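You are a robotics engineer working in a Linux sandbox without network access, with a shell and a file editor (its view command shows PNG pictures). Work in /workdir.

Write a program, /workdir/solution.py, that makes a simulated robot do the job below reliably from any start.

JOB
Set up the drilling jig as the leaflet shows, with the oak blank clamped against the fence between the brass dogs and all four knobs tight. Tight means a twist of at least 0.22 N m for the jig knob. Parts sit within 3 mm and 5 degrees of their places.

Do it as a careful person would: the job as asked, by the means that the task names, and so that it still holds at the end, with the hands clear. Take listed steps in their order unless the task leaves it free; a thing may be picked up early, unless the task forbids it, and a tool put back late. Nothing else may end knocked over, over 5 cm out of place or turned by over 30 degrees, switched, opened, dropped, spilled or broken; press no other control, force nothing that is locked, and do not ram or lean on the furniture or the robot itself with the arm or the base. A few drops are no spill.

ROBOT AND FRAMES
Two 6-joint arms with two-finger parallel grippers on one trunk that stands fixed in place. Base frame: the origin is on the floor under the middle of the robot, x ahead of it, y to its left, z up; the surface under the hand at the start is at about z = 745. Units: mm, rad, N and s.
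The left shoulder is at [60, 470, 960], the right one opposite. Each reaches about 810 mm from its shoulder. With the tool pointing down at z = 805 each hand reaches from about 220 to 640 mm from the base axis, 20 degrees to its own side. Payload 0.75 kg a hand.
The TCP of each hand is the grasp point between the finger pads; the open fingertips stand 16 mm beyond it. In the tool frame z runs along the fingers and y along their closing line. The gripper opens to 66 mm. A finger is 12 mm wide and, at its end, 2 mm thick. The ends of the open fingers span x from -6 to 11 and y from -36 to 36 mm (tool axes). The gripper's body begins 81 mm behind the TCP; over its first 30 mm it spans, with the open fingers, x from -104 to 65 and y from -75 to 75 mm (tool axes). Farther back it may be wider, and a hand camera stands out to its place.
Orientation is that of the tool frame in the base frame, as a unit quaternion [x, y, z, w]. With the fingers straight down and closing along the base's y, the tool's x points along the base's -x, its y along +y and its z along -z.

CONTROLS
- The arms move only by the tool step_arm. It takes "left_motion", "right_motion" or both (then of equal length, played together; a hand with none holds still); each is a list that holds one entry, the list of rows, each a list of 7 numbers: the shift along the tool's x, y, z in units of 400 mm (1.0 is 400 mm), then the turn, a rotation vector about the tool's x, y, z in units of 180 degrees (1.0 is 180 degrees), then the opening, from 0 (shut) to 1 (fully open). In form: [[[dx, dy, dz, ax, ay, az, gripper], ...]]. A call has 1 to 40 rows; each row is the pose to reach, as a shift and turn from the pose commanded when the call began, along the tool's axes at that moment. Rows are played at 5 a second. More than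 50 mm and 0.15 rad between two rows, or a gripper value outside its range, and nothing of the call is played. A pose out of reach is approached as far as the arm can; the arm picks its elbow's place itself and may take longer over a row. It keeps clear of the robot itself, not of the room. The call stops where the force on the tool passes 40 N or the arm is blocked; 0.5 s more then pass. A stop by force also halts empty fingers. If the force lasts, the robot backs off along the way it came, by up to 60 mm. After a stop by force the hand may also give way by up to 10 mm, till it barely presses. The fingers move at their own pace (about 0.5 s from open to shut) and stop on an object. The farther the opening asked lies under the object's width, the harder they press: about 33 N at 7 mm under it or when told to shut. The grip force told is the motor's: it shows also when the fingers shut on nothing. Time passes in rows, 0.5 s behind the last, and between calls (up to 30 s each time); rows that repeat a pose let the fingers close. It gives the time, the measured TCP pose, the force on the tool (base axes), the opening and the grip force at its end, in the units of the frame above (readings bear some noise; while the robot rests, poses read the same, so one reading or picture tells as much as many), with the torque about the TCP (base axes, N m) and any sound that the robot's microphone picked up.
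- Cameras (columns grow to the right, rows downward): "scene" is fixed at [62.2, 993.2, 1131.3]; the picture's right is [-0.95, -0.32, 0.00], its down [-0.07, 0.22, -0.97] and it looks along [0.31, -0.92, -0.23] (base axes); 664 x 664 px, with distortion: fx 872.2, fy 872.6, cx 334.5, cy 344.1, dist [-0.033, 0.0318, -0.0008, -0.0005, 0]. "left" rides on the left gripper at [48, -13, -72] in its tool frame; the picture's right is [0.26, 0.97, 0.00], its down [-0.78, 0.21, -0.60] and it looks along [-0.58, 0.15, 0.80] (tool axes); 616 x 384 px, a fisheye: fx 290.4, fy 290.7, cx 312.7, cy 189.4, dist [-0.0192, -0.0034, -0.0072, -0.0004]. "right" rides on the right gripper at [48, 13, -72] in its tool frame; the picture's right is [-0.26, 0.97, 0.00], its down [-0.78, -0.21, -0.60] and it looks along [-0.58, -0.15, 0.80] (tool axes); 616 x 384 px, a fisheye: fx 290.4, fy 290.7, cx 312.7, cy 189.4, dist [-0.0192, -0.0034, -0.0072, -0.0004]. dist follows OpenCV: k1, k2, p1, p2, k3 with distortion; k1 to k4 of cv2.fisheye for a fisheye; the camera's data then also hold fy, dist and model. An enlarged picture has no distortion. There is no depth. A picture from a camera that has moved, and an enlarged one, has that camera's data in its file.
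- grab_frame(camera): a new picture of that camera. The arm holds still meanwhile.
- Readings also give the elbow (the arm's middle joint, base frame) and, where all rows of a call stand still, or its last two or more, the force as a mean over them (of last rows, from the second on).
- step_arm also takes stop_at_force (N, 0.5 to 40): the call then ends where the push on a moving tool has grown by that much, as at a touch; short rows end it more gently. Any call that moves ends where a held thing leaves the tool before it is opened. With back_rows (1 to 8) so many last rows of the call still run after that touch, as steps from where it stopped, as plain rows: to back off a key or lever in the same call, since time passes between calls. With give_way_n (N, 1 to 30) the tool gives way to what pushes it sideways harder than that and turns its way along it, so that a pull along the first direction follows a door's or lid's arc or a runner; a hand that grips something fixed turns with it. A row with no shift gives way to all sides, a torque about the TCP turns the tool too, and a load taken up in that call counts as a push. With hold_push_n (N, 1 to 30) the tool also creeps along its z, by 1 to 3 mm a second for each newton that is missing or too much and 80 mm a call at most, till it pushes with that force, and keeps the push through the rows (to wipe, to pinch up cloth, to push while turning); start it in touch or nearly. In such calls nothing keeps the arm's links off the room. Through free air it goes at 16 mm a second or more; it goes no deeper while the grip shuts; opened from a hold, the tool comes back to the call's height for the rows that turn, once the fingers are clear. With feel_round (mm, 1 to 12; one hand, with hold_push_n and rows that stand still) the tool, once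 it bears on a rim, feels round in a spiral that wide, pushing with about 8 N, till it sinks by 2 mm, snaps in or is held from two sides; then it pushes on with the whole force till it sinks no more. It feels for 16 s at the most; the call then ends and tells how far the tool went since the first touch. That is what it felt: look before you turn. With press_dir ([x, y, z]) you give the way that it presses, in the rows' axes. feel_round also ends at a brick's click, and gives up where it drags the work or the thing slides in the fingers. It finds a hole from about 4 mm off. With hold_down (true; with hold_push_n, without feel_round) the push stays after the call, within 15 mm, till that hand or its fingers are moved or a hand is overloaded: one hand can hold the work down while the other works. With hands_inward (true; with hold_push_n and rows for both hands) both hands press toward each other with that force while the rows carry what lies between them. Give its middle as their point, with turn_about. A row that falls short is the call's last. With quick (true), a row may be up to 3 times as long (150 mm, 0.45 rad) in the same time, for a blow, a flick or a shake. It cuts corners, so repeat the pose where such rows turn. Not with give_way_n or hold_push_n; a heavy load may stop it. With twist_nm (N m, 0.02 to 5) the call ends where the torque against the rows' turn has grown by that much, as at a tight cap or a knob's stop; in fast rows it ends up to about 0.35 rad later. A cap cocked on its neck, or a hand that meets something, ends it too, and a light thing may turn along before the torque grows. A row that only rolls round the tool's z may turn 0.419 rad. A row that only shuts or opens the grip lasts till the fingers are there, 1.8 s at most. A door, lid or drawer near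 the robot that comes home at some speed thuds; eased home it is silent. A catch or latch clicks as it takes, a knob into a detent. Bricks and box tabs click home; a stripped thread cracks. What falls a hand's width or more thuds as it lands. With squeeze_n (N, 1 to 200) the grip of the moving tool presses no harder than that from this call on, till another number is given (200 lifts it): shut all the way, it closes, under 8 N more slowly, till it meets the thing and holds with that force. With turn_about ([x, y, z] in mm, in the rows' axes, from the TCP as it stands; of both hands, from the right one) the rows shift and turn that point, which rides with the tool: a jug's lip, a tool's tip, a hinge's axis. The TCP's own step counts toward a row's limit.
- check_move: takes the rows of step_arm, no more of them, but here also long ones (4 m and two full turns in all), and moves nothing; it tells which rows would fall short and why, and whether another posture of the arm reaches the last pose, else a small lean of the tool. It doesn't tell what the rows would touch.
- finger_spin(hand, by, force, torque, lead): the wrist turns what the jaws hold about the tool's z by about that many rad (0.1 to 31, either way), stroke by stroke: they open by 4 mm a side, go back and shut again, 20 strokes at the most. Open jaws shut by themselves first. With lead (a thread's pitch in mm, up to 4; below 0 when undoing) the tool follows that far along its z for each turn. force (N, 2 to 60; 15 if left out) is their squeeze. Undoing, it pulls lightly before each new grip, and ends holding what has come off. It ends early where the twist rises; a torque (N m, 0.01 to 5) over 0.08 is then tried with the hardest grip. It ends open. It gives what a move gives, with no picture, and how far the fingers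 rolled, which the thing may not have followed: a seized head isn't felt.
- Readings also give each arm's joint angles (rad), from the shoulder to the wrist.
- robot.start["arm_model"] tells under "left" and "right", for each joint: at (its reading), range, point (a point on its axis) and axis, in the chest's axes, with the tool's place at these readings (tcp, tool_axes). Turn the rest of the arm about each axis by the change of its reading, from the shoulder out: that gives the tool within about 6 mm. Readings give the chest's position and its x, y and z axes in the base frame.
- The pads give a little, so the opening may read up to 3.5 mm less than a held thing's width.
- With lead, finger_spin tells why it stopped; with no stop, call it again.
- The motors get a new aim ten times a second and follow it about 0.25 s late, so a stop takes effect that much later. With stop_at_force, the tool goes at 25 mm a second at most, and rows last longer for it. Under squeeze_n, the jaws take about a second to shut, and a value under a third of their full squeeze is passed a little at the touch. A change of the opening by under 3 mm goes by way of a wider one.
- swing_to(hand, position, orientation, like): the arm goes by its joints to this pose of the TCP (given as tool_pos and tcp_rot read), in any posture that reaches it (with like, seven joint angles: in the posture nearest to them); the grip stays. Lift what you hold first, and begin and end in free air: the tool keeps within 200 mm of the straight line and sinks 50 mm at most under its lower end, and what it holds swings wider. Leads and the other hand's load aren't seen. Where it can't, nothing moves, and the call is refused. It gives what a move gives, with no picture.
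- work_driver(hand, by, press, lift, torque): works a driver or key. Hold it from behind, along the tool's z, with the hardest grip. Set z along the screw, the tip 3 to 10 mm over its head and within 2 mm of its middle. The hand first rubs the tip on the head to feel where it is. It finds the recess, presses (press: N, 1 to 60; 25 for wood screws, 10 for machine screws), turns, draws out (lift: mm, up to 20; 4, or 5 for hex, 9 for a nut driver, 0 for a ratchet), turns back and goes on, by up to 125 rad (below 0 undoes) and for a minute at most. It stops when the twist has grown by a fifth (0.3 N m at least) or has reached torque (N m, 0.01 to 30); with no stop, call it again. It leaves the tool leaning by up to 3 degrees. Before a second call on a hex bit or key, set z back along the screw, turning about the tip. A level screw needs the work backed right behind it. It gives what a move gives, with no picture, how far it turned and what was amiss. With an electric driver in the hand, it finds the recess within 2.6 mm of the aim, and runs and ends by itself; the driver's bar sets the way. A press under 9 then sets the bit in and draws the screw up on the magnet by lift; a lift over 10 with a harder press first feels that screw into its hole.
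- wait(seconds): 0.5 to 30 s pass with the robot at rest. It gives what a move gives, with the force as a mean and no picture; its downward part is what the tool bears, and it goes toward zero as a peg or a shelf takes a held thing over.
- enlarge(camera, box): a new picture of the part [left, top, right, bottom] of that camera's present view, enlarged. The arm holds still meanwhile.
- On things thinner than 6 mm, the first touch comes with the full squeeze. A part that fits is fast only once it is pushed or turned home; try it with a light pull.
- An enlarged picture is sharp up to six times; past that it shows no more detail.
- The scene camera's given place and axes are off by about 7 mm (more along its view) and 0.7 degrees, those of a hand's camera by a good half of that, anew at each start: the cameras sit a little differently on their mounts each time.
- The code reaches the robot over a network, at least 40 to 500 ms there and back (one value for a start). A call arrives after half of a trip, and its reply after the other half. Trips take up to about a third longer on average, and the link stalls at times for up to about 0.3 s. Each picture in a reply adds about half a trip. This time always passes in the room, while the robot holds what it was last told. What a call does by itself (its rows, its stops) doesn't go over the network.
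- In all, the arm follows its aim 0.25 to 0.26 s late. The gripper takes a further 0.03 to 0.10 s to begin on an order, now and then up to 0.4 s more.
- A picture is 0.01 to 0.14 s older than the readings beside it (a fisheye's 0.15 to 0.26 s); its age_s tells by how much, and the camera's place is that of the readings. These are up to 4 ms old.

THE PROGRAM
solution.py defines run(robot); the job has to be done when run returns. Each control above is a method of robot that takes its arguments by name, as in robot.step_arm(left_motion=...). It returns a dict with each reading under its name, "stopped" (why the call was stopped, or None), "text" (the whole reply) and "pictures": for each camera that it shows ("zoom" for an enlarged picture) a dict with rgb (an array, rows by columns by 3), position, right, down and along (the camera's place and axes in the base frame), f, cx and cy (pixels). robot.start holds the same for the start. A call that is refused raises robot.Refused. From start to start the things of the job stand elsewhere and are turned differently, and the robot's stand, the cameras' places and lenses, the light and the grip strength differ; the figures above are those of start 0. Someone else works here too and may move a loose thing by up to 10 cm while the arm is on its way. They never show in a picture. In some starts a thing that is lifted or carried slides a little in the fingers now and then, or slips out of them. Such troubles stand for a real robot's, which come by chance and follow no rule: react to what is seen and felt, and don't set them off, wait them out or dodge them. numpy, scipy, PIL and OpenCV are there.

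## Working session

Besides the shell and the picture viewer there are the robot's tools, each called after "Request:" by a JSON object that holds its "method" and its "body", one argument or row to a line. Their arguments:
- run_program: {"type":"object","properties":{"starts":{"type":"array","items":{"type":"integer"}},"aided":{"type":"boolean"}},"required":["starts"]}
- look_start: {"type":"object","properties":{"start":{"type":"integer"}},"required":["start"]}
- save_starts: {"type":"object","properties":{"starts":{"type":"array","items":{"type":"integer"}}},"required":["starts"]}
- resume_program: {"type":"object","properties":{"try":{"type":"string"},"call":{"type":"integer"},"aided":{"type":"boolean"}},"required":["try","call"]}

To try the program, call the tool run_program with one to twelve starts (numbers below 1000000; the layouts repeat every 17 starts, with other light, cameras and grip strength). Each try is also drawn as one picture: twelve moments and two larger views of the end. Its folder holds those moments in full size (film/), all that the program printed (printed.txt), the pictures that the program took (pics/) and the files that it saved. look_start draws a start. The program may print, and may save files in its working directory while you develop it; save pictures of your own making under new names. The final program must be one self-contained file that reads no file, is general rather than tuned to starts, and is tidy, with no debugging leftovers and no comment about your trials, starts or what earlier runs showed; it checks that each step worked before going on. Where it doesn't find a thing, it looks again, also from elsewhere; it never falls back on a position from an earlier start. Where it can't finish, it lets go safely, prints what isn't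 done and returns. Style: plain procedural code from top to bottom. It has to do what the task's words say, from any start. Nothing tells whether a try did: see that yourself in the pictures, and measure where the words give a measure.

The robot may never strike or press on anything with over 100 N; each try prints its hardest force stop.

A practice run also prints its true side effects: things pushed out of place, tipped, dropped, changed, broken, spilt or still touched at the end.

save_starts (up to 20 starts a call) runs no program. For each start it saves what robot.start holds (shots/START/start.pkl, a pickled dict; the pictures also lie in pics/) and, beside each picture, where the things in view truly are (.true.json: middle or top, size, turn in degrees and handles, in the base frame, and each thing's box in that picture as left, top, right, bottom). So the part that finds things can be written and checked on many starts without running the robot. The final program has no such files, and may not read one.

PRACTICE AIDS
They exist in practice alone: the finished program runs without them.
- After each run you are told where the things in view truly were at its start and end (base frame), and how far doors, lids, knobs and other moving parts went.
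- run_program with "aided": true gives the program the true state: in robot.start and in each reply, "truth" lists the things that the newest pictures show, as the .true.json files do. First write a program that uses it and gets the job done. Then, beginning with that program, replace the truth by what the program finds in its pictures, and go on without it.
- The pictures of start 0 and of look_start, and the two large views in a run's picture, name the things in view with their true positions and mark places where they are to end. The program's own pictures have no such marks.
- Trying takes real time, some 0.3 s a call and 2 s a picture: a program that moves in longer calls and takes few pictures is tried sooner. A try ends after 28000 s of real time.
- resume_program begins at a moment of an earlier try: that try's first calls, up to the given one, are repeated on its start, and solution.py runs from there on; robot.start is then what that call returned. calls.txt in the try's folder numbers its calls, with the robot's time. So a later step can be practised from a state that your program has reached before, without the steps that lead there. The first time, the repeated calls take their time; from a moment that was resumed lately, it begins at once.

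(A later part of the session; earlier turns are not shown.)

```bash
cd /workdir/src; cat p3*.py p4*.py
```

```text
# ---------------------------------------------------------------- clearance and travel

MAP_LOW, MAP_SIZE = np.array([50, -950]), (1700, 900)


def block(low, high, step):
    """Points on the faces of a box."""
    grid = np.stack(np.meshgrid(*[np.linspace(a, b, int((b - a) / step) + 2) for a, b in zip(low, high)]), -1).reshape(-1, 3)
    return grid[np.any(np.isclose(grid, low) | np.isclose(grid, high), 1)]


def finger_points():
    slices = []
    for z in np.r_[np.arange(16, -30, -2.0), np.arange(-30, -63, -4.0)]:
        x0, x1, y0, y1 = (np.interp(-z, -FINGER[:, 0], FINGER[:, k]) for k in range(1, 5))
        ring = block((x0, y0, 0), (x1, y1, 9), 4)
        slices.append(ring[np.isclose(ring[:, 2], 3)] * [1, 1, 0] + z * Z)
    return np.vstack(slices)


ONE_FINGER = finger_points()
BODY = np.vstack([block((-22, -75, -111), (22, 75, -68), 10), block((22, -26, -111), (65, 26, -81), 9),
                  block((38, -25, -90), (60, 25, -68), 7), block((-104, -30, -125), (-22, 30, -81), 10),
                  block((-38, -40, -240), (38, 40, -111), 14)])


def fingers(opening):
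    one = ONE_FINGER + opening / 2 * Y
    return np.vstack([one, one * [1, -1, 1]])


def solid_corners(solid):
    x, y, half_x, half_y, bottom, top = solid
    if half_y:
        rim = np.array([[-1, -1], [1, -1], [1, 1], [-1, 1]]) * [half_x, half_y]
    else:
        rim = half_x * np.c_[np.cos(np.arange(16) * np.pi / 8), np.sin(np.arange(16) * np.pi / 8)]
    return np.vstack([np.c_[rim + [x, y], np.full(len(rim), z)] for z in (bottom, top)])


def part_points(kind):
    shape = SHAPES[kind]
    return np.vstack([shape['edges'][:, :3]] + [solid_corners(solid) for solid in shape['solids']])


def things(*left_out):
    """Kind and pose of the plate and of every part that lies somewhere known."""
    return [(p['kind'], p['pose']) for p in [WORLD['plate']] + PARTS
            if p['pose'] is not None and not any(p is other for other in left_out)]


def raise_map(heights, corners, z):
    hull = cv2.convexHull((corners[:, :2] - MAP_LOW).astype(np.float32))[:, 0]
    x0, y0 = np.maximum(hull.min(0).astype(int) - 1, 0)
    x1, y1 = np.maximum(hull.max(0).astype(int) + 2, 0)
    window = heights[y0:y1, x0:x1]
    if window.size:
        inside = np.zeros(window.shape, np.uint8)
        cv2.fillConvexPoly(inside, np.round((hull - [x0, y0]) * 16).astype(np.int32), 1, shift=4)
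        np.maximum(window, inside * np.float32(z), out=window)


def height_map(items, leaflet=True):
    """How high the room reaches over each square millimetre, with the given things in it."""
    heights = np.full(MAP_SIZE, TABLE, np.float32)
    heights[:, :170 - MAP_LOW[0]] = 840
    (x0, y0), (x1, y1) = WORLD['mat']
    raise_map(heights, np.array([[x0, y0], [x1, y0], [x1, y1], [x0, y1]]), MAT)
    for rise in range(0, 280 * leaflet, 10):
        foot, middle = x1 + 5 + 0.55 * rise, (y0 + y1) / 2
        raise_map(heights, np.array([[x, middle + y] for x in (foot, foot + 200) for y in (-230, 230)]), TABLE + rise + 10)
    for kind, T in items:
        for solid in SHAPES[kind]['solids']:
            corners = apply(T, solid_corners(solid))
            raise_map(heights, corners, corners[:, 2].max())
    return heights


def widened(heights, margin):
    return cv2.dilate(heights, cv2.getStructuringElement(cv2.MORPH_ELLIPSE, (2 * margin + 1,) * 2))


def headroom(heights, points):
    cells = np.clip(np.round(points[:, :2] - MAP_LOW).astype(int), 0, np.array(MAP_SIZE[::-1]) - 1)
    return float((points[:, 2] - heights[cells[:, 1], cells[:, 0]]).min())


def joints_near(h, T):
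    """Joints for T, or for the nearest pose towards the shoulder that the arm reaches."""
    back = (SHOULDER[h] - T[:3, 3]) * [1, 1, 0]
    for distance in (0, 4, 8, 14, 20, 30, 45):
        q = joints_for(h, shifted(T, back / length(back) * distance))
        if q is not None:
            return q
    return None


def moving_points(h):
    arm = ARMS[h]
    points = [fingers(arm['opening'])[::4], BODY[::2]]
    if arm['held']:
        points.append(apply(arm['held']['grip'], part_points(arm['held']['kind'])))
    return np.vstack(points)


def travel(h, goal, opening=None):
    """Rise as far as the way needs, swing across by the joints and sink onto the goal pose."""
    arm, other = ARMS[h], 'left' if h == 'right' else 'right'
    if not ARMS[other]['parked']:
        park(other)
    arm['parked'] = False
    return cross(h, goal, opening)


def cross(h, goal, opening=None):
    arm = ARMS[h]
    heights, points, start = widened(height_map(things()), 12), moving_points(h), true_pose(h)
    last, route = joints_near(h, goal), None
    if last is None:
        return False
    lowest = min(start[2, 3], goal[2, 3])
    for level in lowest + np.arange(0, 260, 15):
        up, down = (joints_near(h, shifted(T, max(level - T[2, 3], 0) * Z)) for T in (start, goal))
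        if up is None or down is None:
            continue
        route = [up, down, last]
        count = int(np.abs(down - up).max() / 0.04) + 2
        if all(headroom(heights, apply(true_pose(h, up + (down - up) * s), points)) > 14 for s in np.linspace(0, 1, count)):
            break
    route = [q for q, before in zip(route or [last], [arm['q']] + (route or [])) if np.abs(q - before).max() > 0.002]
    arrived = not route or not drive(h, route, 26.0 if arm['held'] else 38.0, opening)['stopped']
    if arm['adrift']:
        resync(h, arm['command'])
    return arrived


def park(h):
    side = np.sign(SHOULDER[h][1])
    cross(h, hand_pose([300, side * 440, 990], -side * 10 * DEG))
    ARMS[h]['parked'] = True


# ---------------------------------------------------------------- calibration

def viewpoint(h, target, distance, yaw, tilt, roll=0.0):
    """The tool pose from which the camera sees the target in the free space above the fingers."""
    T = hand_pose(target, yaw, tilt, roll)
    side = 13 * np.sign(-SHOULDER[h][1])
    return T @ pose(-(LENS + side * Y) - distance * np.array([-0.33, -side * 0.007, 0.94]))


def bearing(h, point):
    return np.arctan2(point[1] - SHOULDER[h][1], point[0] - SHOULDER[h][0])


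def add_sighting(view, found):
    relative = inv(view['camera']) @ found['pose']
    back = inv(relative)
    carry = np.block([[back[:3, :3], np.cross(back[:3, 3], back[:3, :3].T).T], [np.zeros((3, 3)), back[:3, :3]]])
    noise = carry @ np.diag([0.15] * 3 + [0.0005] * 3) ** 2 @ carry.T
    covariance = found['covariance'] + noise
    arm = ARMS[view['hand']]
    arm['sightings'].append((view['q'], arm['lens'] @ relative, np.linalg.cholesky(np.linalg.inv(covariance)).T))


def solve_errors():
    """Find the errors of both arms, and the plate's place, that explain all sightings of the plate."""
    scale = np.array([0.04] * 6 + [4.0] * 3 + [0.007] * 3 + [5.0] * 3 + [0.007] * 3)
    plate = WORLD['plate']

    def residuals(x):
        plate['pose'] = pose([x[0], x[1], MAT], rot(x[2] * Z))
        back, rows = inv(plate['pose']), [x[3:]]
        for h, errors in zip(ARMS, x[3:].reshape(2, 18)):
            set_errors(h, errors * scale)
            for q, relative, root in ARMS[h]['sightings']:
                D = back @ true_pose(h, q) @ ARMS[h]['mount'] @ relative
                rows.append(root @ np.r_[D[:3, 3], cv2.Rodrigues(D[:3, :3])[0].ravel()])
        return np.concatenate(rows)

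    x = np.concatenate([[*plate['pose'][:2, 3], heading(plate['pose'])]] + [arm['errors'] / scale for arm in ARMS.values()])
    for _ in range(3):
        r = residuals(x)
        J = np.array([(residuals(x + 1e-3 * e) - r) / 1e-3 for e in np.eye(len(x))]).T
        x = x - np.linalg.lstsq(J, r, rcond=None)[0]
    return np.linalg.norm(residuals(x)[36:].reshape(-1, 6), axis=1)


def calibration_poses(h, count):
    """Reachable, clear and widely differing poses from which an arm's camera sees the plate."""
    random = np.random.default_rng(1)
    centre = apply(WORLD['plate']['pose'], [0, 0, 30])
    heights, points = widened(height_map(things()), 25), moving_points(h)
    options = []
    for _ in range(2500):
        target = centre + random.uniform([-50, -70, 0], [30, 70, 0])
        T = viewpoint(h, target, random.uniform(190, 380), bearing(h, centre) + random.uniform(-100, 100) * DEG,
                      random.uniform(-30, 48) * DEG, random.uniform(-28, 28) * DEG)
        q = joints_for(h, T, 0.08)
        if q is not None and 900 < T[2, 3] < 1060 and T[0, 3] > 260 and abs(q[3]) < 1.2 and headroom(heights, apply(T, points)) > 55:
            options.append((q, T))
    weight, chosen = np.array([3, 2, 1.5, 1.2, 1.5, 0.8]), [ARMS[h]['q']]
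    poses = []
    while options and len(poses) < count:
        q, T = options.pop(int(np.argmax([min(length((q - c) * weight) for c in chosen) for q, _ in options])))
        chosen.append(q)
        poses.append((q, T))
    return poses


def calibrate(h, count):
    arm, views = ARMS[h], []
    poses = calibration_poses(h, count)
    while poses:
        travel(h, poses.pop(int(np.argmin([np.abs(q - arm['q']).max() for q, _ in poses])))[1])
        view = look(h)
        found = fit('plate', WORLD['plate']['pose'], [view], (15, 15, 15, 3, 3, 3), (16, 10, 6, 4, 3, 2, 2), by_colour=3)
        if found['match'] < 0.7:
            found = search_plate(view)
        if found and found['good'] > 60:
            add_sighting(view, found)
            misfit = solve_errors()
        views.append(view)
    print('calibrated', h, len(arm['sightings']), misfit)  # dev
    return views


def inspect(h, target, distance, yaw=0.0):
    """Go where the camera sees the target from about that far, as steeply as the reach allows, and look."""
    heights, points = widened(height_map(things()), 12), moving_points(h)
    for tilt in (-15, -5, 5, 15, 25, 35, 45):
        for turn in (0, 0.5, 1):
            T = viewpoint(h, target, distance, yaw + turn * wrap(bearing(h, target) - yaw), tilt * DEG)
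            if joints_for(h, T, 0.03) is not None and headroom(heights, apply(T, points)) > 20:
                travel(h, T)
                return look(h)
    return None


def views_of(targets, distance, yaw=0.0):
    """Look at each target, with the nearer hand or else the other."""
    views = []
    for target in targets:
        near, far = ('left', 'right') if target[1] > 0 else ('right', 'left')
        views.append(inspect(near, target, distance, yaw) or inspect(far, target, distance, yaw))
    return [view for view in views if view]


# ---------------------------------------------------------------- finding things

MAT_HALF = np.array([170.0, 400.0])
STOCK = {'fence': 1, 'blank': 1, 'insert': 1, 'arm': 2, 'dog': 2, 'post': 2, 'knob': 4, 'washer': 4}


def learn_tint(h, views):
    """The mat's colour in one camera, taken from all round the plate."""
    band = apply(WORLD['plate']['pose'], [[x, side * y, 0] for x in range(-200, 100, 10) for y in (175, 240, 310) for side in (-1, 1)])
    colours = []
    for view in views:
        uv = project(view, band)
        colours.append(sample(view['rgb'], uv)[sample(view['clear'], uv) > 0])
    ARMS[h]['tint'] = np.median(np.vstack(colours), 0).astype(np.float32)


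def measure_mat(views):
    low, high = WORLD['mat'] + [[-120], [120]]
    green, count = from_above(views, 'mat', MAT, low, high, 3)
    green = np.where(count > 0.02, green, 0.4).astype(np.float32)
    for _, x, y, _ in peaks(green, MAT_HALF[0] - 3, MAT_HALF[1] - 3, [0.0], low, 3, 12, 1, 0.2):
        WORLD['mat'] = np.array([x, y]) + [-MAT_HALF, MAT_HALF]


def rests(kind):
    """The ways a part can lie on a level surface: its pose about the middle of its footprint, the
    footprint's half sizes and its height."""
    solids = np.array(SHAPES[kind]['solids'])
    half_x, half_y, height = solids[:, 2].max(), solids[:, 3].max(), solids[:, 5].max()
    ways = [(pose(), half_x, half_y, height)]
    if kind == 'washer':
        ways.insert(0, (pose(8 * Z), half_x, half_y, height + 16))
    if kind in ('dog', 'post'):
        ways.append((pose([-height / 2, 0, half_x], rot(np.pi / 2 * Y)), height / 2, half_x, 2 * half_x))
    if kind in ('arm', 'fence', 'blank', 'insert'):
        ways.append((pose([0, height / 2, half_y], rot(np.pi / 2 * X)), half_x, height / 2, 2 * half_y))
    return ways


def middle_of(kind, T):
    return apply(T, SHAPES[kind]['solids'][-1][5] / 2 * Z)


def within(point, kind, T):
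    """Whether another part with its middle at the point would have to overlap this one."""
    _, _, half_x, half_y, _, top = np.array(SHAPES[kind]['solids']).max(0)
    x, y, z = apply(inv(T), point)
    return kind not in ('plate', 'strip') and abs(x) < half_x + 5 and abs(y) < (half_y or half_x) + 5 and -12 < z < top + 10 * (kind == 'washer')


def best_views(kind, T, views, count):
    def worth(view):
        uv = project(view, apply(T, SHAPES[kind]['edges'][::3, :3]))
        return (sample(mask_for(view, kind), uv) > 0).mean() / length(view['camera'][:3, 3] - T[:3, 3])
    return [view for view in sorted(views, key=worth)[::-1][:count] if worth(view) > 0]


def filled(kind, T, views, others):
    """How much of the part's supposed picture has its colour."""
    points = np.vstack([solid_corners(solid) for solid in SHAPES[kind]['solids']])
    centre = points.mean(0)
    points = apply(T, np.vstack([centre + (points - centre) * share for share in (0.45, 0.6, 0.75)]))
    values = []
    for view in views:
        uv = project(view, points)
        seen = (sample(mask_for(view, kind), uv) > 0) & ~shadowed(points, view['camera'][:3, 3], others)
        values += list(sample(likeness(view, kind), uv)[seen])
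    return float(np.mean(values)) if values else 0.0


def try_place(kind, start, views, others, level):
    """Fit a part from a rough pose; level: it lies flat on what is under it."""
    spread = (15, 15, 0.7, 0.4, 0.4, 15) if level else (15, 15, 6, 15, 15, 15)
    size = 290 / min(length(view['camera'][:3, 3] - start[:3, 3]) for view in views)
    found = fit(kind, start, views, spread, (max(10, 8 * size), 7, 5, 3, 3, 2, 2), others, by_colour=3)
    found['score'] = found['match'] * min(1, found['good'] / 25) - (0 if level else 0.06)
    return found


def search(kind, views, low, high, levels, most):
    """Parts of a kind that lie at about these levels within a rectangle and are not known yet, the surest first."""
    others, candidates, period = things(), [], SHAPES[kind]['period']
    ground = height_map([(p['kind'], p['pose']) for p in [WORLD['plate']] + mounted()], False)
    for level, (way, (rest, half_x, half_y, height)) in product(levels, enumerate(rests(kind))):
        colour = from_above(views, kind, level + height / 2, low, high, 2)[0]
        yaws = np.arange(0, np.pi / 2 if half_x == half_y else np.pi, min(0.3, 8 / half_x)) if half_y else [0.0]
        for _, x, y, yaw in peaks(colour, half_x, half_y, yaws, low, 2, 6, STOCK[kind] + 3, 0.22):
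            floor = -headroom(ground, np.array([[x, y, 0]]))
            for flip in (0, np.pi) if half_y and (kind == 'post' or period > 4) else (0, period / 2) if kind == 'knob' else (0,):
                start = pose([x, y, floor], rot((yaw + flip) * Z)) @ rest
                near = best_views(kind, start, views, 3)
                if not near or abs(floor - level) > 14:
                    continue
                found = try_place(kind, start, near, others, True)
                if found['match'] < 0.85 and len(near) > 1 and kind != 'washer':
                    found = max(found, try_place(kind, start, near, others, False), key=lambda f: f['score'])
                doubts = sum(k == kind and length(p - middle_of(kind, found['pose'])) < 12 for k, p in WORLD['refuted'])
                candidates.append((found['score'] * 0.8 ** doubts * (0.95 if way else 1), found['pose'], near))
    chosen = []
    for _ in range(most):
        scores = [dict(score=score * min(1.0, filled(kind, T, near, others) / 0.45), pose=T) for score, T, near in candidates
                  if not any(within(middle_of(kind, T), *thing) for thing in others)]
        if scores:
            chosen.append(max(scores, key=lambda found: found['score']))
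            others.append((kind, chosen[-1]['pose']))
    return chosen


def mounted():
    return [part for part in PARTS if part['home'] is not None]


def missing(kind):
    """The parts of a kind that are neither in a hand nor at a known place."""
    return [p for p in PARTS if p['kind'] == kind and p['pose'] is None and not any(arm['held'] is p for arm in ARMS.values())]


def locate(kinds, views, bounds, least, levels=(MAT - 3,)):
    """Give the missing parts the places that the views show; says whether none is missing then."""
    for kind in kinds:
        parts = missing(kind)
        for part, found in zip(parts, search(kind, views, *bounds, levels, len(parts)) if parts and views else []):
            print('  found', kind, found['pose'][:3, 3], 'tilt %.0f score %.2f' % (np.degrees(np.arccos(min(1, found['pose'][2, 2]))), found['score']))  # dev
            if found['score'] > least:
                part['pose'] = found['pose']
    return not any(missing(kind) for kind in kinds)


def add_strips():
    """The washers lie in pairs on thin strips of wood, which the fingers have to miss."""
    washers = [p['pose'][:3, 3] for p in PARTS if p['kind'] == 'washer' and p['pose'] is not None]
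    for k, a in enumerate(washers):
        for b in washers[:k]:
            if length(a - b) < 85:
                PARTS.append(new_part('strip', pose([*(a + b)[:2] / 2, MAT], rot(np.arctan2(*(a - b)[1::-1]) * Z))))


def new_part(kind, T=None):
    """Home: its pose in the plate's frame once it is mounted. Failed: the grasps that did not work on it."""
    return dict(kind=kind, pose=T, home=None, failed=[], staged=0)


def round_the_plate(offsets):
    return [np.r_[WORLD['plate']['pose'][:2, 3] + offset, MAT] for offset in offsets]


def first_survey():
    return views_of(round_the_plate([(70, 300), (-70, 300), (-200, 300), (-200, 70), (-200, -100), (-190, -340), (-50, -380), (90, -340)]), 290)


def second_survey():
    return views_of(round_the_plate([(40, -420), (-130, -420), (-130, -240), (40, -220), (-20, 0), (-170, -10), (-140, 220), (30, 220),
                                     (40, 390), (-140, 390)]), 250, 0.3)


def table_survey():
    return views_of([np.array([x, y, TABLE]) for y in range(700, -701, -200) for x in (250, 430, 610)], 270, -0.3)


def look_for(kind, last=None):
    """Seek a missing part: round the place where it was last, then all over the mat, then all over the table."""
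    levels, count, views = (MAT - 3, MAT + 30, MAT + 48, MAT + 66), len(missing(kind)), []
    if last is not None:
        centre = np.r_[last[:2, 3], MAT]
        for yaw, offsets in ((0.0, [(-20, 45, 0), (20, -45, 0)]), (0.5, [(70, 60, 0), (-80, 60, 0), (-80, -60, 0), (70, -60, 0)])):
            views += views_of(centre + offsets, 250, yaw)
            reach = 135 + np.array(SHAPES[kind]['solids'])[:, 2].max()
            locate([kind], views, centre[:2] + [[-reach], [reach]], 0.6, levels)
            if len(missing(kind)) < count:
                break
    for survey, margin, least in ((first_survey, 90, 0.6), (second_survey, 90, 0.53), (table_survey, 400, 0.45)):
        if len(missing(kind)) == count:
            views += survey()
            locate([kind], views, WORLD['mat'] + [[-min(margin, 120), -margin], [min(margin, 120), margin]], least, levels)
    WORLD['log'] += [('search', view, 'plate', WORLD['plate'].copy()) for view in views]  # dev
    return len(missing(kind)) < count
```

```bash
cd /workdir/src; cat p5*.py
```

```text
# ---------------------------------------------------------------- choosing grasps

# width between the pads; heights of the fingertips and of the pads' contact in the
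# part's frame; places along the part
HOLDS = {
    'insert': dict(width=50, depths=[(10, 14)], along=[0]),
    'fence': dict(width=28, depths=[(12, 24), (20, 28)], along=[0, 15, 30]),
    'blank': dict(width=50, depths=[(7, 12.5)], along=[0, 15, 30]),
    'arm': dict(width=24, depths=[(2.5, 8), (6.5, 10.5)], along=[-12, -30, 10, 30]),
    'dog': dict(width=19, depths=[(23, 31)], along=[0]),
    'post': dict(width=16, depths=[(21, 28)], along=[0]),
    'washer': dict(width=24, depths=[(-3, 1), (0.8, 1)], along=[0]),
    'knob': dict(width=37, depths=[(9, 17)], along=[0]),
}
TILTS = (0, 8, 15, 22, 30, 37, 45, -10, -20, -30, -45)
MARGINS = {10: 0.0, 6: 0.5, 3: 1.5, 1: 3.5}
EASY = 4.4
FIRST_TURN = 40 * DEG


def grasp_at(along, yaw, tilt, tip, contact):
    """The tool's pose in a part's frame, with the lowest corner of the fingertips at the height tip."""
    corner = 5.2 * abs(np.sin(tilt))
    back = max((contact - tip - corner) / np.cos(tilt), 1.5)
    height = tip + corner + back * np.cos(tilt)
    return hand_pose([along, 0, height], yaw, tilt) @ pose([-2.6, 0, back - 16])


def grasps(kind):
    """Ways to hold a part: a cost, the tool's pose in the part's frame, the width between the
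    pads and whether the hold is exact enough to put the part in."""
    hold, options = HOLDS[kind], []
    _, _, half_x, half_y, _, top = SHAPES[kind]['solids'][-1]
    for k, (tip, contact) in enumerate(hold['depths']):
        for n, along in enumerate(hold['along']):
            for yaw in {'arm': (0, np.pi), 'knob': (np.pi / 6,)}.get(kind, (0,)):
                for tilt in TILTS:
                    G = grasp_at(along if kind == 'arm' else -along * np.sign(tilt), yaw, tilt * DEG, tip, contact)
                    if kind == 'knob' and not tilt:
                        G[:2, 3] = 0
                    body = apply(G, BODY)
                    over = (np.abs(body[:, 0]) < half_x + 8) & (np.abs(body[:, 1]) < (half_y or half_x) + 8)
                    if (tilt or not along or kind == 'arm') and not np.any(over & (body[:, 2] < top + 7)):
                        cost = (6 if kind == 'washer' else 0.8) * k + (0.4 if kind == 'arm' else 1.0) * n + (abs(tilt) / 18) ** 1.5 + (tilt < 0) * 0.3
                        options.append(dict(cost=cost, pose=G, width=hold['width'], exact=True))
    if kind in ('dog', 'post'):
        options += [dict(cost=2.0, pose=hand_pose([0, 0, 22], 0, tilt * DEG) @ pose([-2.6, 0, -11]), width=hold['width'], exact=False)
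                    for tilt in (-110, -90, -70, 70, 90, 110)]
    if kind in ('arm', 'blank', 'insert', 'fence'):
        for roll in np.array([-90, -35, -15, 15, 35, 90]) * DEG:
            for along, yaw, tilt in [(a, y, t) for a in (0, -30, 30)[:1 + 2 * (kind == 'arm')] for y in (0, np.pi) for t in (0, 0.35, -0.35)]:
                depth = 3 - half_y / 2 if abs(roll) > 1 else 3 + abs(roll) * 3
                G = pose([along, 0, top / 2], rot(roll * X)) @ hand_pose([0, 0, 0], yaw, tilt) @ pose([-2.6, 0, depth - 16])
                options.append(dict(cost=3.0 + abs(along) / 30 + abs(tilt), pose=G, exact=False,
                                    width=2 * half_y * np.cos(roll) + top * abs(np.sin(roll))))
    return options


GRASPS = {kind: grasps(kind) for kind in HOLDS}


def variants(kind, T, any_turn=False):
    """The poses that look the same as T, or that serve as well."""
    period = 0 if any_turn else SHAPES[kind]['period']
    if not period:
        level = np.cross(T[:3, 2], Z)
        if length(level) > 0.3:
            T = T @ spin(np.arctan2(-level @ T[:3, 0], level @ T[:3, 1]))
        period = np.pi / 12
    return [T @ spin(k * period) for k in range(round(2 * np.pi / period))]


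def clearance_maps(items):
    heights = height_map(items)
    return {margin: widened(heights, margin) for margin in MARGINS}


def crowding(maps, T, opening):
    """A cost for how near the hand at T comes to its surroundings; infinite where it does not fit."""
    room = headroom(maps[6], apply(T, BODY))
    if room < 4:
        return np.inf
    tips = apply(T, fingers(opening))
    for margin, cost in MARGINS.items():
        if headroom(maps[margin], tips) > 0.5:
            return cost + max(0, 14 - room) / 8
    return np.inf


def strain(h, T):
    """A cost for the arm's posture at T; infinite where it does not reach with some play."""
    q = joints_for(h, T, 0.03) if T[2, 2] < -0.55 and abs(T[2, 1]) < 0.68 else None
    if q is None or joints_for(h, shifted(T, 45 * Z)) is None:
        return np.inf
    return 3 * max(0, 0.85 - q[2]) + 4 * abs(T[2, 1]) + 0.15 * abs(q[5]) + 2 * max(0, abs(q[5]) - 2.7) + 0.3 * abs(q[3])


def holds_at(kind, T, maps, keys=None, turn=0.0):
    """For each hand and grasp that works on a part at T, and on through a turn, the cost and the look-alike pose to use."""
    options, alike = {}, variants(kind, T, bool(turn))
    for h, k in keys or [(h, k) for h in ARMS for k in range(len(GRASPS[kind]))]:
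        grasp, best = GRASPS[kind][k], np.inf
        for cost, V in sorted(((strain(h, V @ grasp['pose']), V) for V in alike), key=lambda option: option[0]):
            if cost >= best:
                break
            cost += crowding(maps, V @ grasp['pose'], grasp['width'] + 4)
            if turn:
                end = V @ spin(turn) @ grasp['pose']
                cost = max(cost, strain(h, end) + crowding(maps, end, grasp['width'] + 4))
            if cost < best:
                best, options[h, k] = cost, (cost, V)
    return options


def carry_plan(part, sources, targets):
    """The cheapest grasp that works at both ends of a carry."""
    plans = [dict(cost=GRASPS[part['kind']][k]['cost'] + cost + targets[h, k][0] + 1.5 * part['failed'].count((h, k)),
                  part=part, hand=h, key=(h, k), grasp=GRASPS[part['kind']][k], source=source, target=targets[h, k][1])
             for (h, k), (cost, source) in sources.items() if (h, k) in targets]
    return min(plans, key=lambda plan: plan['cost'], default=dict(cost=np.inf))


def free_spots(kind, rest, maps, count):
    """Places on the mat or the plate with room for a part that rests so, spread evenly."""
    low, high = WORLD['mat']
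    footing = apply(rest, part_points(kind))[::3] * [1, 1, 0]
    period = np.pi * 2 if rest[2, 2] < 0.5 else min(SHAPES[kind]['period'], np.pi) * bool(SHAPES[kind]['solids'][0][3])
    places = [[x, y, MAT] for x in np.arange(low[0] + 25, high[0] - 24, 15) for y in np.arange(low[1] + 25, high[1] - 24, 15)]
    if kind == 'insert':
        places += list(apply(WORLD['plate']['pose'], [[-68, 0, 30], [-62, -112, 30], [-62, 112, 30]]))
    spots = []
    for place in places:
        for yaw in np.arange(0, period + 0.01, np.pi / 6):
            T = pose(place, rot(yaw * Z))
            points = apply(T, footing)
            if headroom(maps[10], points) > -1 and np.all(points[:, :2] > low + 4) and np.all(points[:, :2] < high - 4):
                spots.append(T)
    chosen, apart = [], np.full(len(spots), np.inf)
    turns = 2 * np.pi / (period or 1)
    marks = np.array([[*T[:3, 3] * [1, 1, 9], 70 * np.cos(turns * heading(T)), 70 * np.sin(turns * heading(T))] for T in spots])
    for _ in range(min(count, len(spots))):
        chosen.append(int(apart.argmax()))
        apart = np.minimum(apart, np.linalg.norm(marks - marks[chosen[-1]], axis=1))
    return [spots[k] for k in chosen]


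def leaning(kind, roll):
    """A bar's pose on one long edge, from which it falls flat when let go."""
    half_y = SHAPES[kind]['solids'][0][3]
    return pose([0, np.sign(roll) * half_y * (np.cos(roll) - 1), half_y * abs(np.sin(roll))], rot(roll * X))


def staging_plan(part, sources, targets, maps):
    """Set a part down where it can be taken anew: by the other hand, or the right way up."""
    kind, plans = part['kind'], []
    rolls = (0,) if any(GRASPS[kind][k]['exact'] for _, k in sources) or not SHAPES[kind]['solids'][0][3] else (0, 25, -25, 50, -50)
    for spot in free_spots(kind, pose(), maps, 60):
        onward = carry_plan(new_part(kind), holds_at(kind, spot, maps, list(targets)), targets)['cost']
        for roll in rolls if onward < np.inf else ():
            first = carry_plan(part, sources, holds_at(kind, spot @ leaning(kind, roll * DEG), maps, list(sources)))
            plans.append(dict(first, cost=0.6 * first['cost'] + onward + 2, lands=spot))
    if kind in ('dog', 'post') and abs(part['pose'][2, 2]) < 0.5 and all(plan['cost'] > 14 for plan in plans):
        rest = rests(kind)[1][0]
        for spot in free_spots(kind, rest, maps, 60):
            there = holds_at(kind, spot @ rest, maps)
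            onward = carry_plan(new_part(kind), there, holds_at(kind, spot, maps, list(there)))['cost'] if there else np.inf
            first = carry_plan(part, sources, there)
            plans.append(dict(first, cost=0.6 * first['cost'] + onward + 6, lands=spot @ rest))
    return min(plans, key=lambda plan: plan['cost'], default=dict(cost=np.inf))


def plan_for(part, goal):
    """Carry a part to its goal with one grasp if that is easy, or else by way of another place."""
    kind, maps = part['kind'], clearance_maps(things(part))
    exact = [(h, k) for h in ARMS for k, grasp in enumerate(GRASPS[kind]) if grasp['exact']]
    sources, targets = holds_at(kind, part['pose'], maps), holds_at(kind, goal, maps, exact, -FIRST_TURN * (kind == 'knob'))
    best = carry_plan(part, sources, targets)
    if best['cost'] > EASY and kind != 'washer' and sources and targets:
        staged = staging_plan(part, sources, targets, maps)
        if staged['cost'] + 2 * part['staged'] < best['cost']:
            return staged
    return best
```

```bash
cd /workdir/src; cat p6*.py
```

```text
# ---------------------------------------------------------------- handling

SHOULDER_ONLY = np.eye(6)[1]


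def line_to(h, T):
    """Joint targets along the straight line to a pose near by."""
    start = true_pose(h)
    d = gap(start, T)
    count = int(length(d[:3]) / 15 + length(d[3:]) / 0.15) + 1
    poses = [pose(start[:3, 3] + d[:3] * s, rot(d[3:] * s) @ start[:3, :3]) for s in np.arange(1, count + 1) / count]
    return [q for q in (joints_near(h, P) for P in poses) if q is not None] or [ARMS[h]['q']]


def move_to(h, T, pace, **options):
    return not drive(h, line_to(h, T), pace, **options)['stopped']


def lever(h, point):
    """How a point of the tool moves, and how the tool turns, with each joint."""
    T, J = chain(h, ARMS[h]['q'], True)
    return np.vstack([J[:3] + np.cross(J[3:].T, T[:3, :3] @ point).T, J[3:]])


def miss_below(h, T, point):
    """By how much a point would miss its place in T if the shoulder alone lowered it, and that shoulder angle."""
    now, arc = true_pose(h), lever(h, point)[:, 1]
    miss = np.r_[apply(T, point) - apply(now, point), gap(now, T)[3:]]
    return miss - arc * miss[2] / arc[2], miss[2] / arc[2]


def wrist_step(h, point, miss):
    L, weight = lever(h, point), np.array([1, 1, 0, 15, 15, 80])
    L = L - np.outer(L[:, 1], L[2]) / L[2, 1]
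    return np.r_[0, 0, 0, np.linalg.lstsq(L[:, 3:] * weight[:, None], miss * weight, rcond=None)[0]]


def poise(h, T, point, height, pace):
    """Go to where the shoulder alone would lower the tool by height onto T."""
    q = joints_near(h, T)
    if q is not None:
        move_to(h, true_pose(h, q + SHOULDER_ONLY * height / lever(h, point)[2, 1]), pace)


def line_up(h, T, point, within, turn_within=0.02):
    """The big joints stick and jump, so the wrist does the fine aiming over T."""
    for _ in range(4):
        miss, fall = miss_below(h, T, point)
        if length(miss[:2]) > 3.5 or length(miss[3:5]) > 0.03 or fall < 0.003:
            poise(h, T, point, 12, 4.0)
            poise(h, T, point, 6, 2.0)
        elif length(miss[:2]) > within or abs(miss[5]) > turn_within:
            drive(h, [ARMS[h]['q'] + wrist_step(h, point, miss)], 1.0)
        else:
            break


def shoulder(h, angle, pace=2.0):
    return drive(h, [ARMS[h]['q'] + angle * SHOULDER_ONLY], pace, free=False)


def dab(h, T, point, push=0.011):
    """Lower the tool onto T by the shoulder, and on by an angle that presses with a few newtons."""
    return shoulder(h, miss_below(h, T, point)[1] + push)


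def stir(h, T, point, radius, turn, phase):
    """Keep pressing and rub the point round its place in T."""
    arm, miss = ARMS[h], miss_below(h, T, point)[0]
    ring = [np.r_[radius * size * rot((phase + k * 1.1) * Z) @ X, 0, 0, turn * np.sin(1.9 * k + phase)]
            for k, size in enumerate([0.4, 0.6, 0.8, 1, 1, 1, 1, 1, 0.7, 0.5, 0])]
    commands = np.array(lead(h, arm['q'], [arm['q'] + wrist_step(h, point, miss + step) for step in ring], 9.0)[0])
    commands[:, 1] = arm['command'][1] + 0.002
    return send(h, commands)


def set_fingers(h, opening, rows=4, **options):
    arm = ARMS[h]
    send(h, [arm['q'] + arm['lag'][:, 0]] * rows, float(np.clip(opening, 0, FULL_OPENING)), **options)
    return arm['width']


def holding(h):
    arm = ARMS[h]
    return -5 < arm['width'] - arm['held']['width'] < 3.5


def held_pose(h):
    return true_pose(h) @ ARMS[h]['held']['grip']


def widest_opening(part, T, width):
    """Share the free room round the part between the inside and the outside of the fingers."""
    heights = height_map(things(part))
    for extra in (14, 11, 8, 6):
        if headroom(widened(heights, extra // 2 - 1), apply(T, fingers(width + extra))) > 0.5:
            return min(width + extra, FULL_OPENING)
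    return width + 4


def withdraw(h, opening=FULL_OPENING):
    """Draw the fingers out backwards, and rise."""
    T = true_pose(h)
    back = Z - T[:3, 2]
    move_to(h, shifted(T, back / length(back) * 22), 7.0, free=False)
    move_to(h, shifted(T, back / length(back) * 22 + 26 * Z), 13.0, opening=opening)


def lose(part, T):
    """Note that a part is not at T, where it was thought to be."""
    part.update(pose=None, home=None, last=T)
    for arm in ARMS.values():
        if arm['held'] is part:
            arm['held'] = None


def pick(plan):
    """Look at the part once more from close by, grasp it and lift it clear."""
    part, h, G, width = plan['part'], plan['hand'], plan['grasp']['pose'], plan['grasp']['width']
    kind, arm = part['kind'], ARMS[h]
    part['failed'].append(plan['key'])
    if not travel(h, shifted(plan['source'] @ G, 48 * Z), FULL_OPENING):
        return False
    view = look(h)
    spread = (4, 4, 1, 1, 1, 4 if SHAPES[kind]['period'] or abs(part['pose'][2, 2]) < 0.5 else 0.01)
    found = fit(kind, plan['source'], [view], spread, (10, 7, 4, 3, 2, 2), things(part), by_colour=2)
    WORLD['log'].append(('pick', view, kind, found))  # dev
    print('pick', kind, h, 'tilt %.0f' % np.degrees(np.arccos(-(plan['source'] @ G)[2, 2])), plan['source'][:3, 3], gap(plan['source'], found['pose'])[:3], 'match %.2f seen %.2f fill %.2f' % (found['match'], found['seen'], filled(kind, found['pose'], [view], things(part))))  # dev
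    if found['match'] < 0.52 or filled(kind, found['pose'], [view], things(part)) < 0.2:
        WORLD['refuted'].append((kind, middle_of(kind, part['pose'])))
        lose(part, part['pose'])
        return False
    part['pose'] = found['pose']
    T = part['pose'] @ G
    move_to(h, shifted(T, 22 * Z), 13.0, opening=widest_opening(part, T, width))
    poise(h, T, 10 * Z, 6, 4.0)
    line_up(h, T, 10 * Z, 1.0, 0.03)
    for _ in range(2):
        if miss_below(h, T, 10 * Z)[1] > 0.002:
            dab(h, T, 10 * Z, 0.0)
    miss = apply(T, 10 * Z) - apply(true_pose(h), 10 * Z)  # dev
    opening = arm['opening']
    set_fingers(h, 0, 5)
    part.update(grip=inv(true_pose(h)) @ part['pose'], width=width, last=part['pose'], pose=None)
    part['grip'][1, 3] -= apply(part['grip'], apply(G, 12 * Z))[1]
    arm['held'] = part
    print('  miss', miss, 'width', arm['width'])  # dev
    if holding(h):
        move_to(h, shifted(true_pose(h), 30 * Z), 10.0, free=False)
    if not holding(h):
        lose(part, part['last'])
        set_fingers(h, opening)
        withdraw(h)
    return arm['held'] is part


def let_go(h, spare=4.0):
    """Open the fingers a little and draw them out."""
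    part, T = ARMS[h]['held'], held_pose(h)
    if holding(h):
        part['pose'], ARMS[h]['held'] = T, None
    else:
        lose(part, T)
    set_fingers(h, part['width'] + spare)
    withdraw(h)


def measure_grip(h, view):
    """Correct where the held part sits in the fingers from a picture of it; it may have slid or swung there."""
    part, tool = ARMS[h]['held'], view['tool']
    kind, reaches = part['kind'], (8, 6, 4, 3, 2, 2)
    found = fit(kind, tool @ part['grip'], [view], (2, 0.7, 1.5, 1.5, 3, 1.5), reaches, frame=tool)
    if found['match'] < 0.8:
        starts = [tool @ about(8 * Z, [dx, 0, dz, 0, swing, 0]) @ part['grip']
                  for dx, dz, swing in product((-5, 0, 5), (-4, 0, 5), (-0.3, -0.12, 0, 0.12, 0.3))]
        other = max((fit(kind, T, [view], (3, 1, 3, 2, 6, 2), reaches, frame=tool) for T in starts), key=lambda f: f['good'] * f['match'])
        print('  regrip? %.2f %d -> %.2f %d' % (found['match'], found['good'], other['match'], other['good']), gap(found['pose'], other['pose']) * [1, 1, 1, 57, 57, 57])  # dev
        if other['match'] > found['match'] + 0.15:
            found = other
    WORLD['log'].append(('grip', view, kind, found))  # dev
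    print('  grip', gap(part['grip'], inv(tool) @ found['pose']) * [1, 1, 1, 57, 57, 57], 'match %.2f good %d' % (found['match'], found['good']), np.sqrt(np.diag(found['covariance'])) * [1, 1, 1, 57, 57, 57])  # dev
    part['grip'] = inv(tool) @ found['pose']


def move_plate(T):
    """Note the plate's new place, and with it that of all that is on it."""
    WORLD['plate']['pose'] = pose([*T[:2, 3], MAT], rot(heading(T) * Z))
    for part in mounted():
        part['pose'] = WORLD['plate']['pose'] @ part['home']


def in_the_way():
    return things(WORLD['plate']) + [(arm['held']['kind'], held_pose(h)) for h, arm in ARMS.items() if arm['held']]


def measure_plate(view):
    """The plate's pose as this view shows it, or None if it is not where it was. The fence, once on, shows it too."""
    plate, riders = WORLD['plate'], [('fence', part['home']) for part in mounted() if part['kind'] == 'fence']
    found = fit('plate', plate['pose'], [view], (1.3, 1.3, 0.8, 0.2, 0.2, 0.5), (8, 5, 3, 2, 2), in_the_way(), riders=riders)
    WORLD['log'].append(('plate', view, 'plate', found))  # dev
    print('  plate', gap(plate['pose'], found['pose']) * [1, 1, 1, 57, 57, 57], 'match %.2f good %d' % (found['match'], found['good']), np.sqrt(np.diag(found['covariance']))[:3])  # dev
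    if found['match'] < 0.5:
        return None
    move_plate(found['pose'])
    return found['pose']


def overview(h):
    """Measure the whole plate, and the fence on it, from farther away; returns the view."""
    plate = WORLD['plate']
    for yaw in (0.0, 0.6, -0.6):
        centre = apply(plate['pose'], [0, 0, 30])
        view = inspect(h, centre, 250 + 100 * abs(yaw), yaw) or views_of([centre], 300, yaw)[0]
        found = fit('plate', plate['pose'], [view], (5, 5, 1, 0.25, 0.25, 2), (12, 8, 5, 3, 2, 2), in_the_way())
        WORLD['log'].append(('over', view, 'plate', found))  # dev
        print('  overview', gap(plate['pose'], found['pose']) * [1, 1, 1, 57, 57, 57], 'match %.2f good %d' % (found['match'], found['good']))  # dev
        found = found if found['match'] > 0.65 else search_plate(view)
        if found:
            break
    else:
        raise GaveUp('the plate is not to be seen')
    move_plate(found['pose'])
    for part in mounted():
        if part['kind'] == 'fence':
            fence = fit('fence', found['pose'] @ part['home'], [view], (1, 1, 0.2, 0.1, 0.1, 0.5), (5, 3, 2, 2), things(part, plate))
            print('  fence', gap(part['home'], inv(found['pose']) @ fence['pose']) * [1, 1, 1, 57, 57, 57], 'match %.2f' % fence['match'])  # dev
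            part['home'] = inv(found['pose']) @ fence['pose']
    return view


def set_down(h, spot, lands):
    """Lower the held part to a pose from which it comes to rest as lands, and let it go."""
    part = ARMS[h]['held']
    travel(h, shifted(spot @ inv(part['grip']), 25 * Z))
    if holding(h):
        measure_grip(h, look(h))
        T = spot @ inv(part['grip'])
        poise(h, T, part['grip'][:3, 3], 6, 5.0)
        dab(h, T, part['grip'][:3, 3], 0.005)
    print('  set down', spot[:3, 3], gap(spot, held_pose(h)) * [1, 1, 1, 57, 57, 57])  # dev
    let_go(h, 8.0)
    if part['pose'] is not None:
        part['pose'] = pose([*part['pose'][:2, 3], lands[2, 3]], lands[:3, :3])


# ---------------------------------------------------------------- putting parts in

# free: where the part is let go, from its home; stages: how far above that it meets an edge,
# and how widely it is stirred and turned there to find its way in
FITS = {
    'insert': dict(free=(0, 0, 9), stages=[(9, 1.2, 0.012)]),
    'fence': dict(free=(0, 0, 0), stages=[(49, 1.0, 0.008)]),
    'blank': dict(free=(-20, 0, 8), stages=[(12, 1.2, 0.01)]),
    'arm': dict(free=(0, 0, 0), stages=[(27, 1.3, 0), (9, 0, 0.035)]),
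    'dog': dict(free=(0, 0, 0), stages=[(20, 1.3, 0)]),
    'post': dict(free=(0, 0, 0), stages=[(18, 1.3, 0)]),
    'washer': dict(free=(0, 0, 4.5), stages=[(8.5, 1.2, 0)]),
    'knob': dict(free=(0, 0, 11), stages=[(0, 1.2, 0)]),
}


def height_over(h, seat):
    """How high the held part's underside is over its seat; of the fence, the higher end counts."""
    ends = [[-120, 0, 0], [120, 0, 0]] if ARMS[h]['held']['kind'] == 'fence' else [[0, 0, 0]]
    return apply(held_pose(h), ends)[:, 2].max() - seat[2, 3]


def find_way_in(h, seat_of, level, radius, turn, enough=4.0):
    """Dab the part onto its seat, and then all round it, until it sinks in by enough."""
    part, seat = ARMS[h]['held'], seat_of(False)
    for attempt in range(12):
        if attempt:
            shoulder(h, -0.015, 3.0)
            if part['kind'] == 'knob' and height_over(h, seat) < level + 1:
                return True
        if attempt % 2 == 1 and holding(h):
            seat = seat_of(True)
        wide, phase = np.sqrt(max(attempt - 1, 0)) * 0.6, 2.4 * attempt
        aim = seat @ pose(wide * radius * rot(phase * Z) @ X, rot(wide * turn * np.sin(1.7 * phase) * Z))
        T, foot = shifted(aim @ inv(part['grip']), level * Z), part['grip'][:3, 3]
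        if not holding(h) or joints_for(h, T) is None:
            return False
        line_up(h, T, foot, 0.5, turn / 2 or 0.03)
        before = miss_below(h, T, foot)[0]  # dev
        r = dab(h, T, foot)
        print('  dab', attempt, 'aim', gap(seat, aim)[[0, 1, 5]] * [1, 1, 57], 'poised', -before[[0, 1, 3, 4, 5]] * [1, 1, 57, 57, 57], 'landed', (gap(seat, held_pose(h)) - level * np.r_[Z, 0, 0, 0]) * [1, 1, 1, 57, 57, 57], 'F', r[h + '_ft_force'][2])  # dev
        if height_over(h, seat) > level - enough:
            r = stir(h, T, foot, radius, turn, phase)
            print('    stirred', (gap(seat, held_pose(h)) - level * np.r_[Z, 0, 0, 0]) * [1, 1, 1, 57, 57, 57], 'F', r[h + '_ft_force'][2])  # dev
        if height_over(h, seat) < level - enough:
            return True
    return False


def sink(h, seat, level):
    """Lower the part, which has found its way in, to a height over its seat."""
    part = ARMS[h]['held']
    for attempt in range(3):
        now, foot = held_pose(h), part['grip'][:3, 3]
        T = pose([*(now[:2, 3] + seat[:2, 3]) / 2, seat[2, 3] + level], seat[:3, :3]) @ inv(part['grip'])
        if attempt:
            stir(h, true_pose(h), foot, 0.8, 0, attempt)
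        move_to(h, shifted(T, -1.5 * Z * (level == 0)), 3.5, free=False)
        print('  sink', (gap(seat, held_pose(h)) - level * np.r_[Z, 0, 0, 0]) * [1, 1, 1, 57, 57, 57], 'F', WORLD['robot'].log[-1]['r'][h + '_ft_force'])  # dev
        if height_over(h, seat) < level + 3.5:
            break


def seat_finder(plan):
    """A function that gives the pose at which the part is to be let go, if asked from a new picture."""
    h, relative, plates = plan['hand'], inv(WORLD['plate']['pose']) @ plan['target'], [WORLD['plate']['pose']]

    def seat_of(anew):
        if anew:
            view = look(h)
            measure_grip(h, view)
            found = measure_plate(view)
            WORLD['plate']['astray'] = found is None
            plates.append(WORLD['plate']['pose'] if found is None else found)
        return plates[-1] @ relative
    return seat_of


def approach(plan, seat_of):
    """Carry the part over its place, measure both and come down close."""
    h, part = plan['hand'], plan['part']
    level, relative = FITS[part['kind']]['stages'][0][0], inv(WORLD['plate']['pose']) @ plan['target']
    for attempt in range(2):
        if attempt:
            overview(h)
        if not travel(h, shifted(WORLD['plate']['pose'] @ relative @ inv(part['grip']), (level + 22) * Z)) or not holding(h):
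            return False
        seat = seat_of(True)
        if not WORLD['plate']['astray']:
            break
    poise(h, shifted(seat @ inv(part['grip']), level * Z), part['grip'][:3, 3], 6, 3.5)
    return holding(h)


def put_in(plan):
    """Bring the held part to its seat; says whether it is there, ready to be let go."""
    h, kind, seat_of = plan['hand'], plan['part']['kind'], seat_finder(plan)
    stages = FITS[kind]['stages']
    if not approach(plan, seat_of):
        return False
    if kind == 'knob':
        return start_thread(h, seat_of)
    for k, stage in enumerate(stages):
        if not find_way_in(h, seat_of, *stage):
            return False
        sink(h, seat_of(False), stages[k + 1][0] + 6 if k + 1 < len(stages) else 0)
    return True


def see_at(part, place, view, rises, play=0.7):
    """Fit a part near a place on the plate; the result's pose is in the plate's frame.
    In its pocket the insert shows as an inlay, outlined by the dark gap round it."""
    kind, plate = part['kind'].replace('insert', 'inlay'), measure_plate(view)
    plate = WORLD['plate']['pose'] if plate is None else plate
    fits = [fit(kind, plate @ shifted(place, rise * Z) @ spin(turn), [view], (play, play, 3, 2, 2, 20 if kind == 'knob' else 2),
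                (8, 5, 3, 2, 2), things(part), plate) for rise in rises for turn in ((0, 0.35, -0.35) if kind == 'knob' else (0,))]
    found = max(fits, key=lambda f: f['match'] * min(f['good'], 25))
    WORLD['log'].append(('home', view, kind, found))  # dev
    print('  home', gap(place, inv(plate) @ found['pose']) * [1, 1, 1, 57, 57, 57], 'match %.2f good %d fill %.2f' % (found['match'], found['good'], filled(kind, found['pose'], [view], things(part))))  # dev
    coloured = kind == 'washer' or filled(kind, found['pose'], [view], things(part)) > 0.35
    return dict(found, pose=inv(plate) @ found['pose'], world=found['pose'], sure=coloured and found['match'] > 0.52 and found['good'] > 10)


def check_at(h, part, place, rises, play=0.7):
    """The part's pose on the plate near a place, from here or else from two other sides; None if it is not there."""
    found = see_at(part, place, look(h), rises, play)
    for yaw in (0.7, -0.7):
        if not found['sure']:
            for view in views_of([apply(WORLD['plate']['pose'], place[:3, 3])], 190, yaw):
                found = see_at(part, place, view, rises, play)
    return found['pose'] if found['sure'] else None
```

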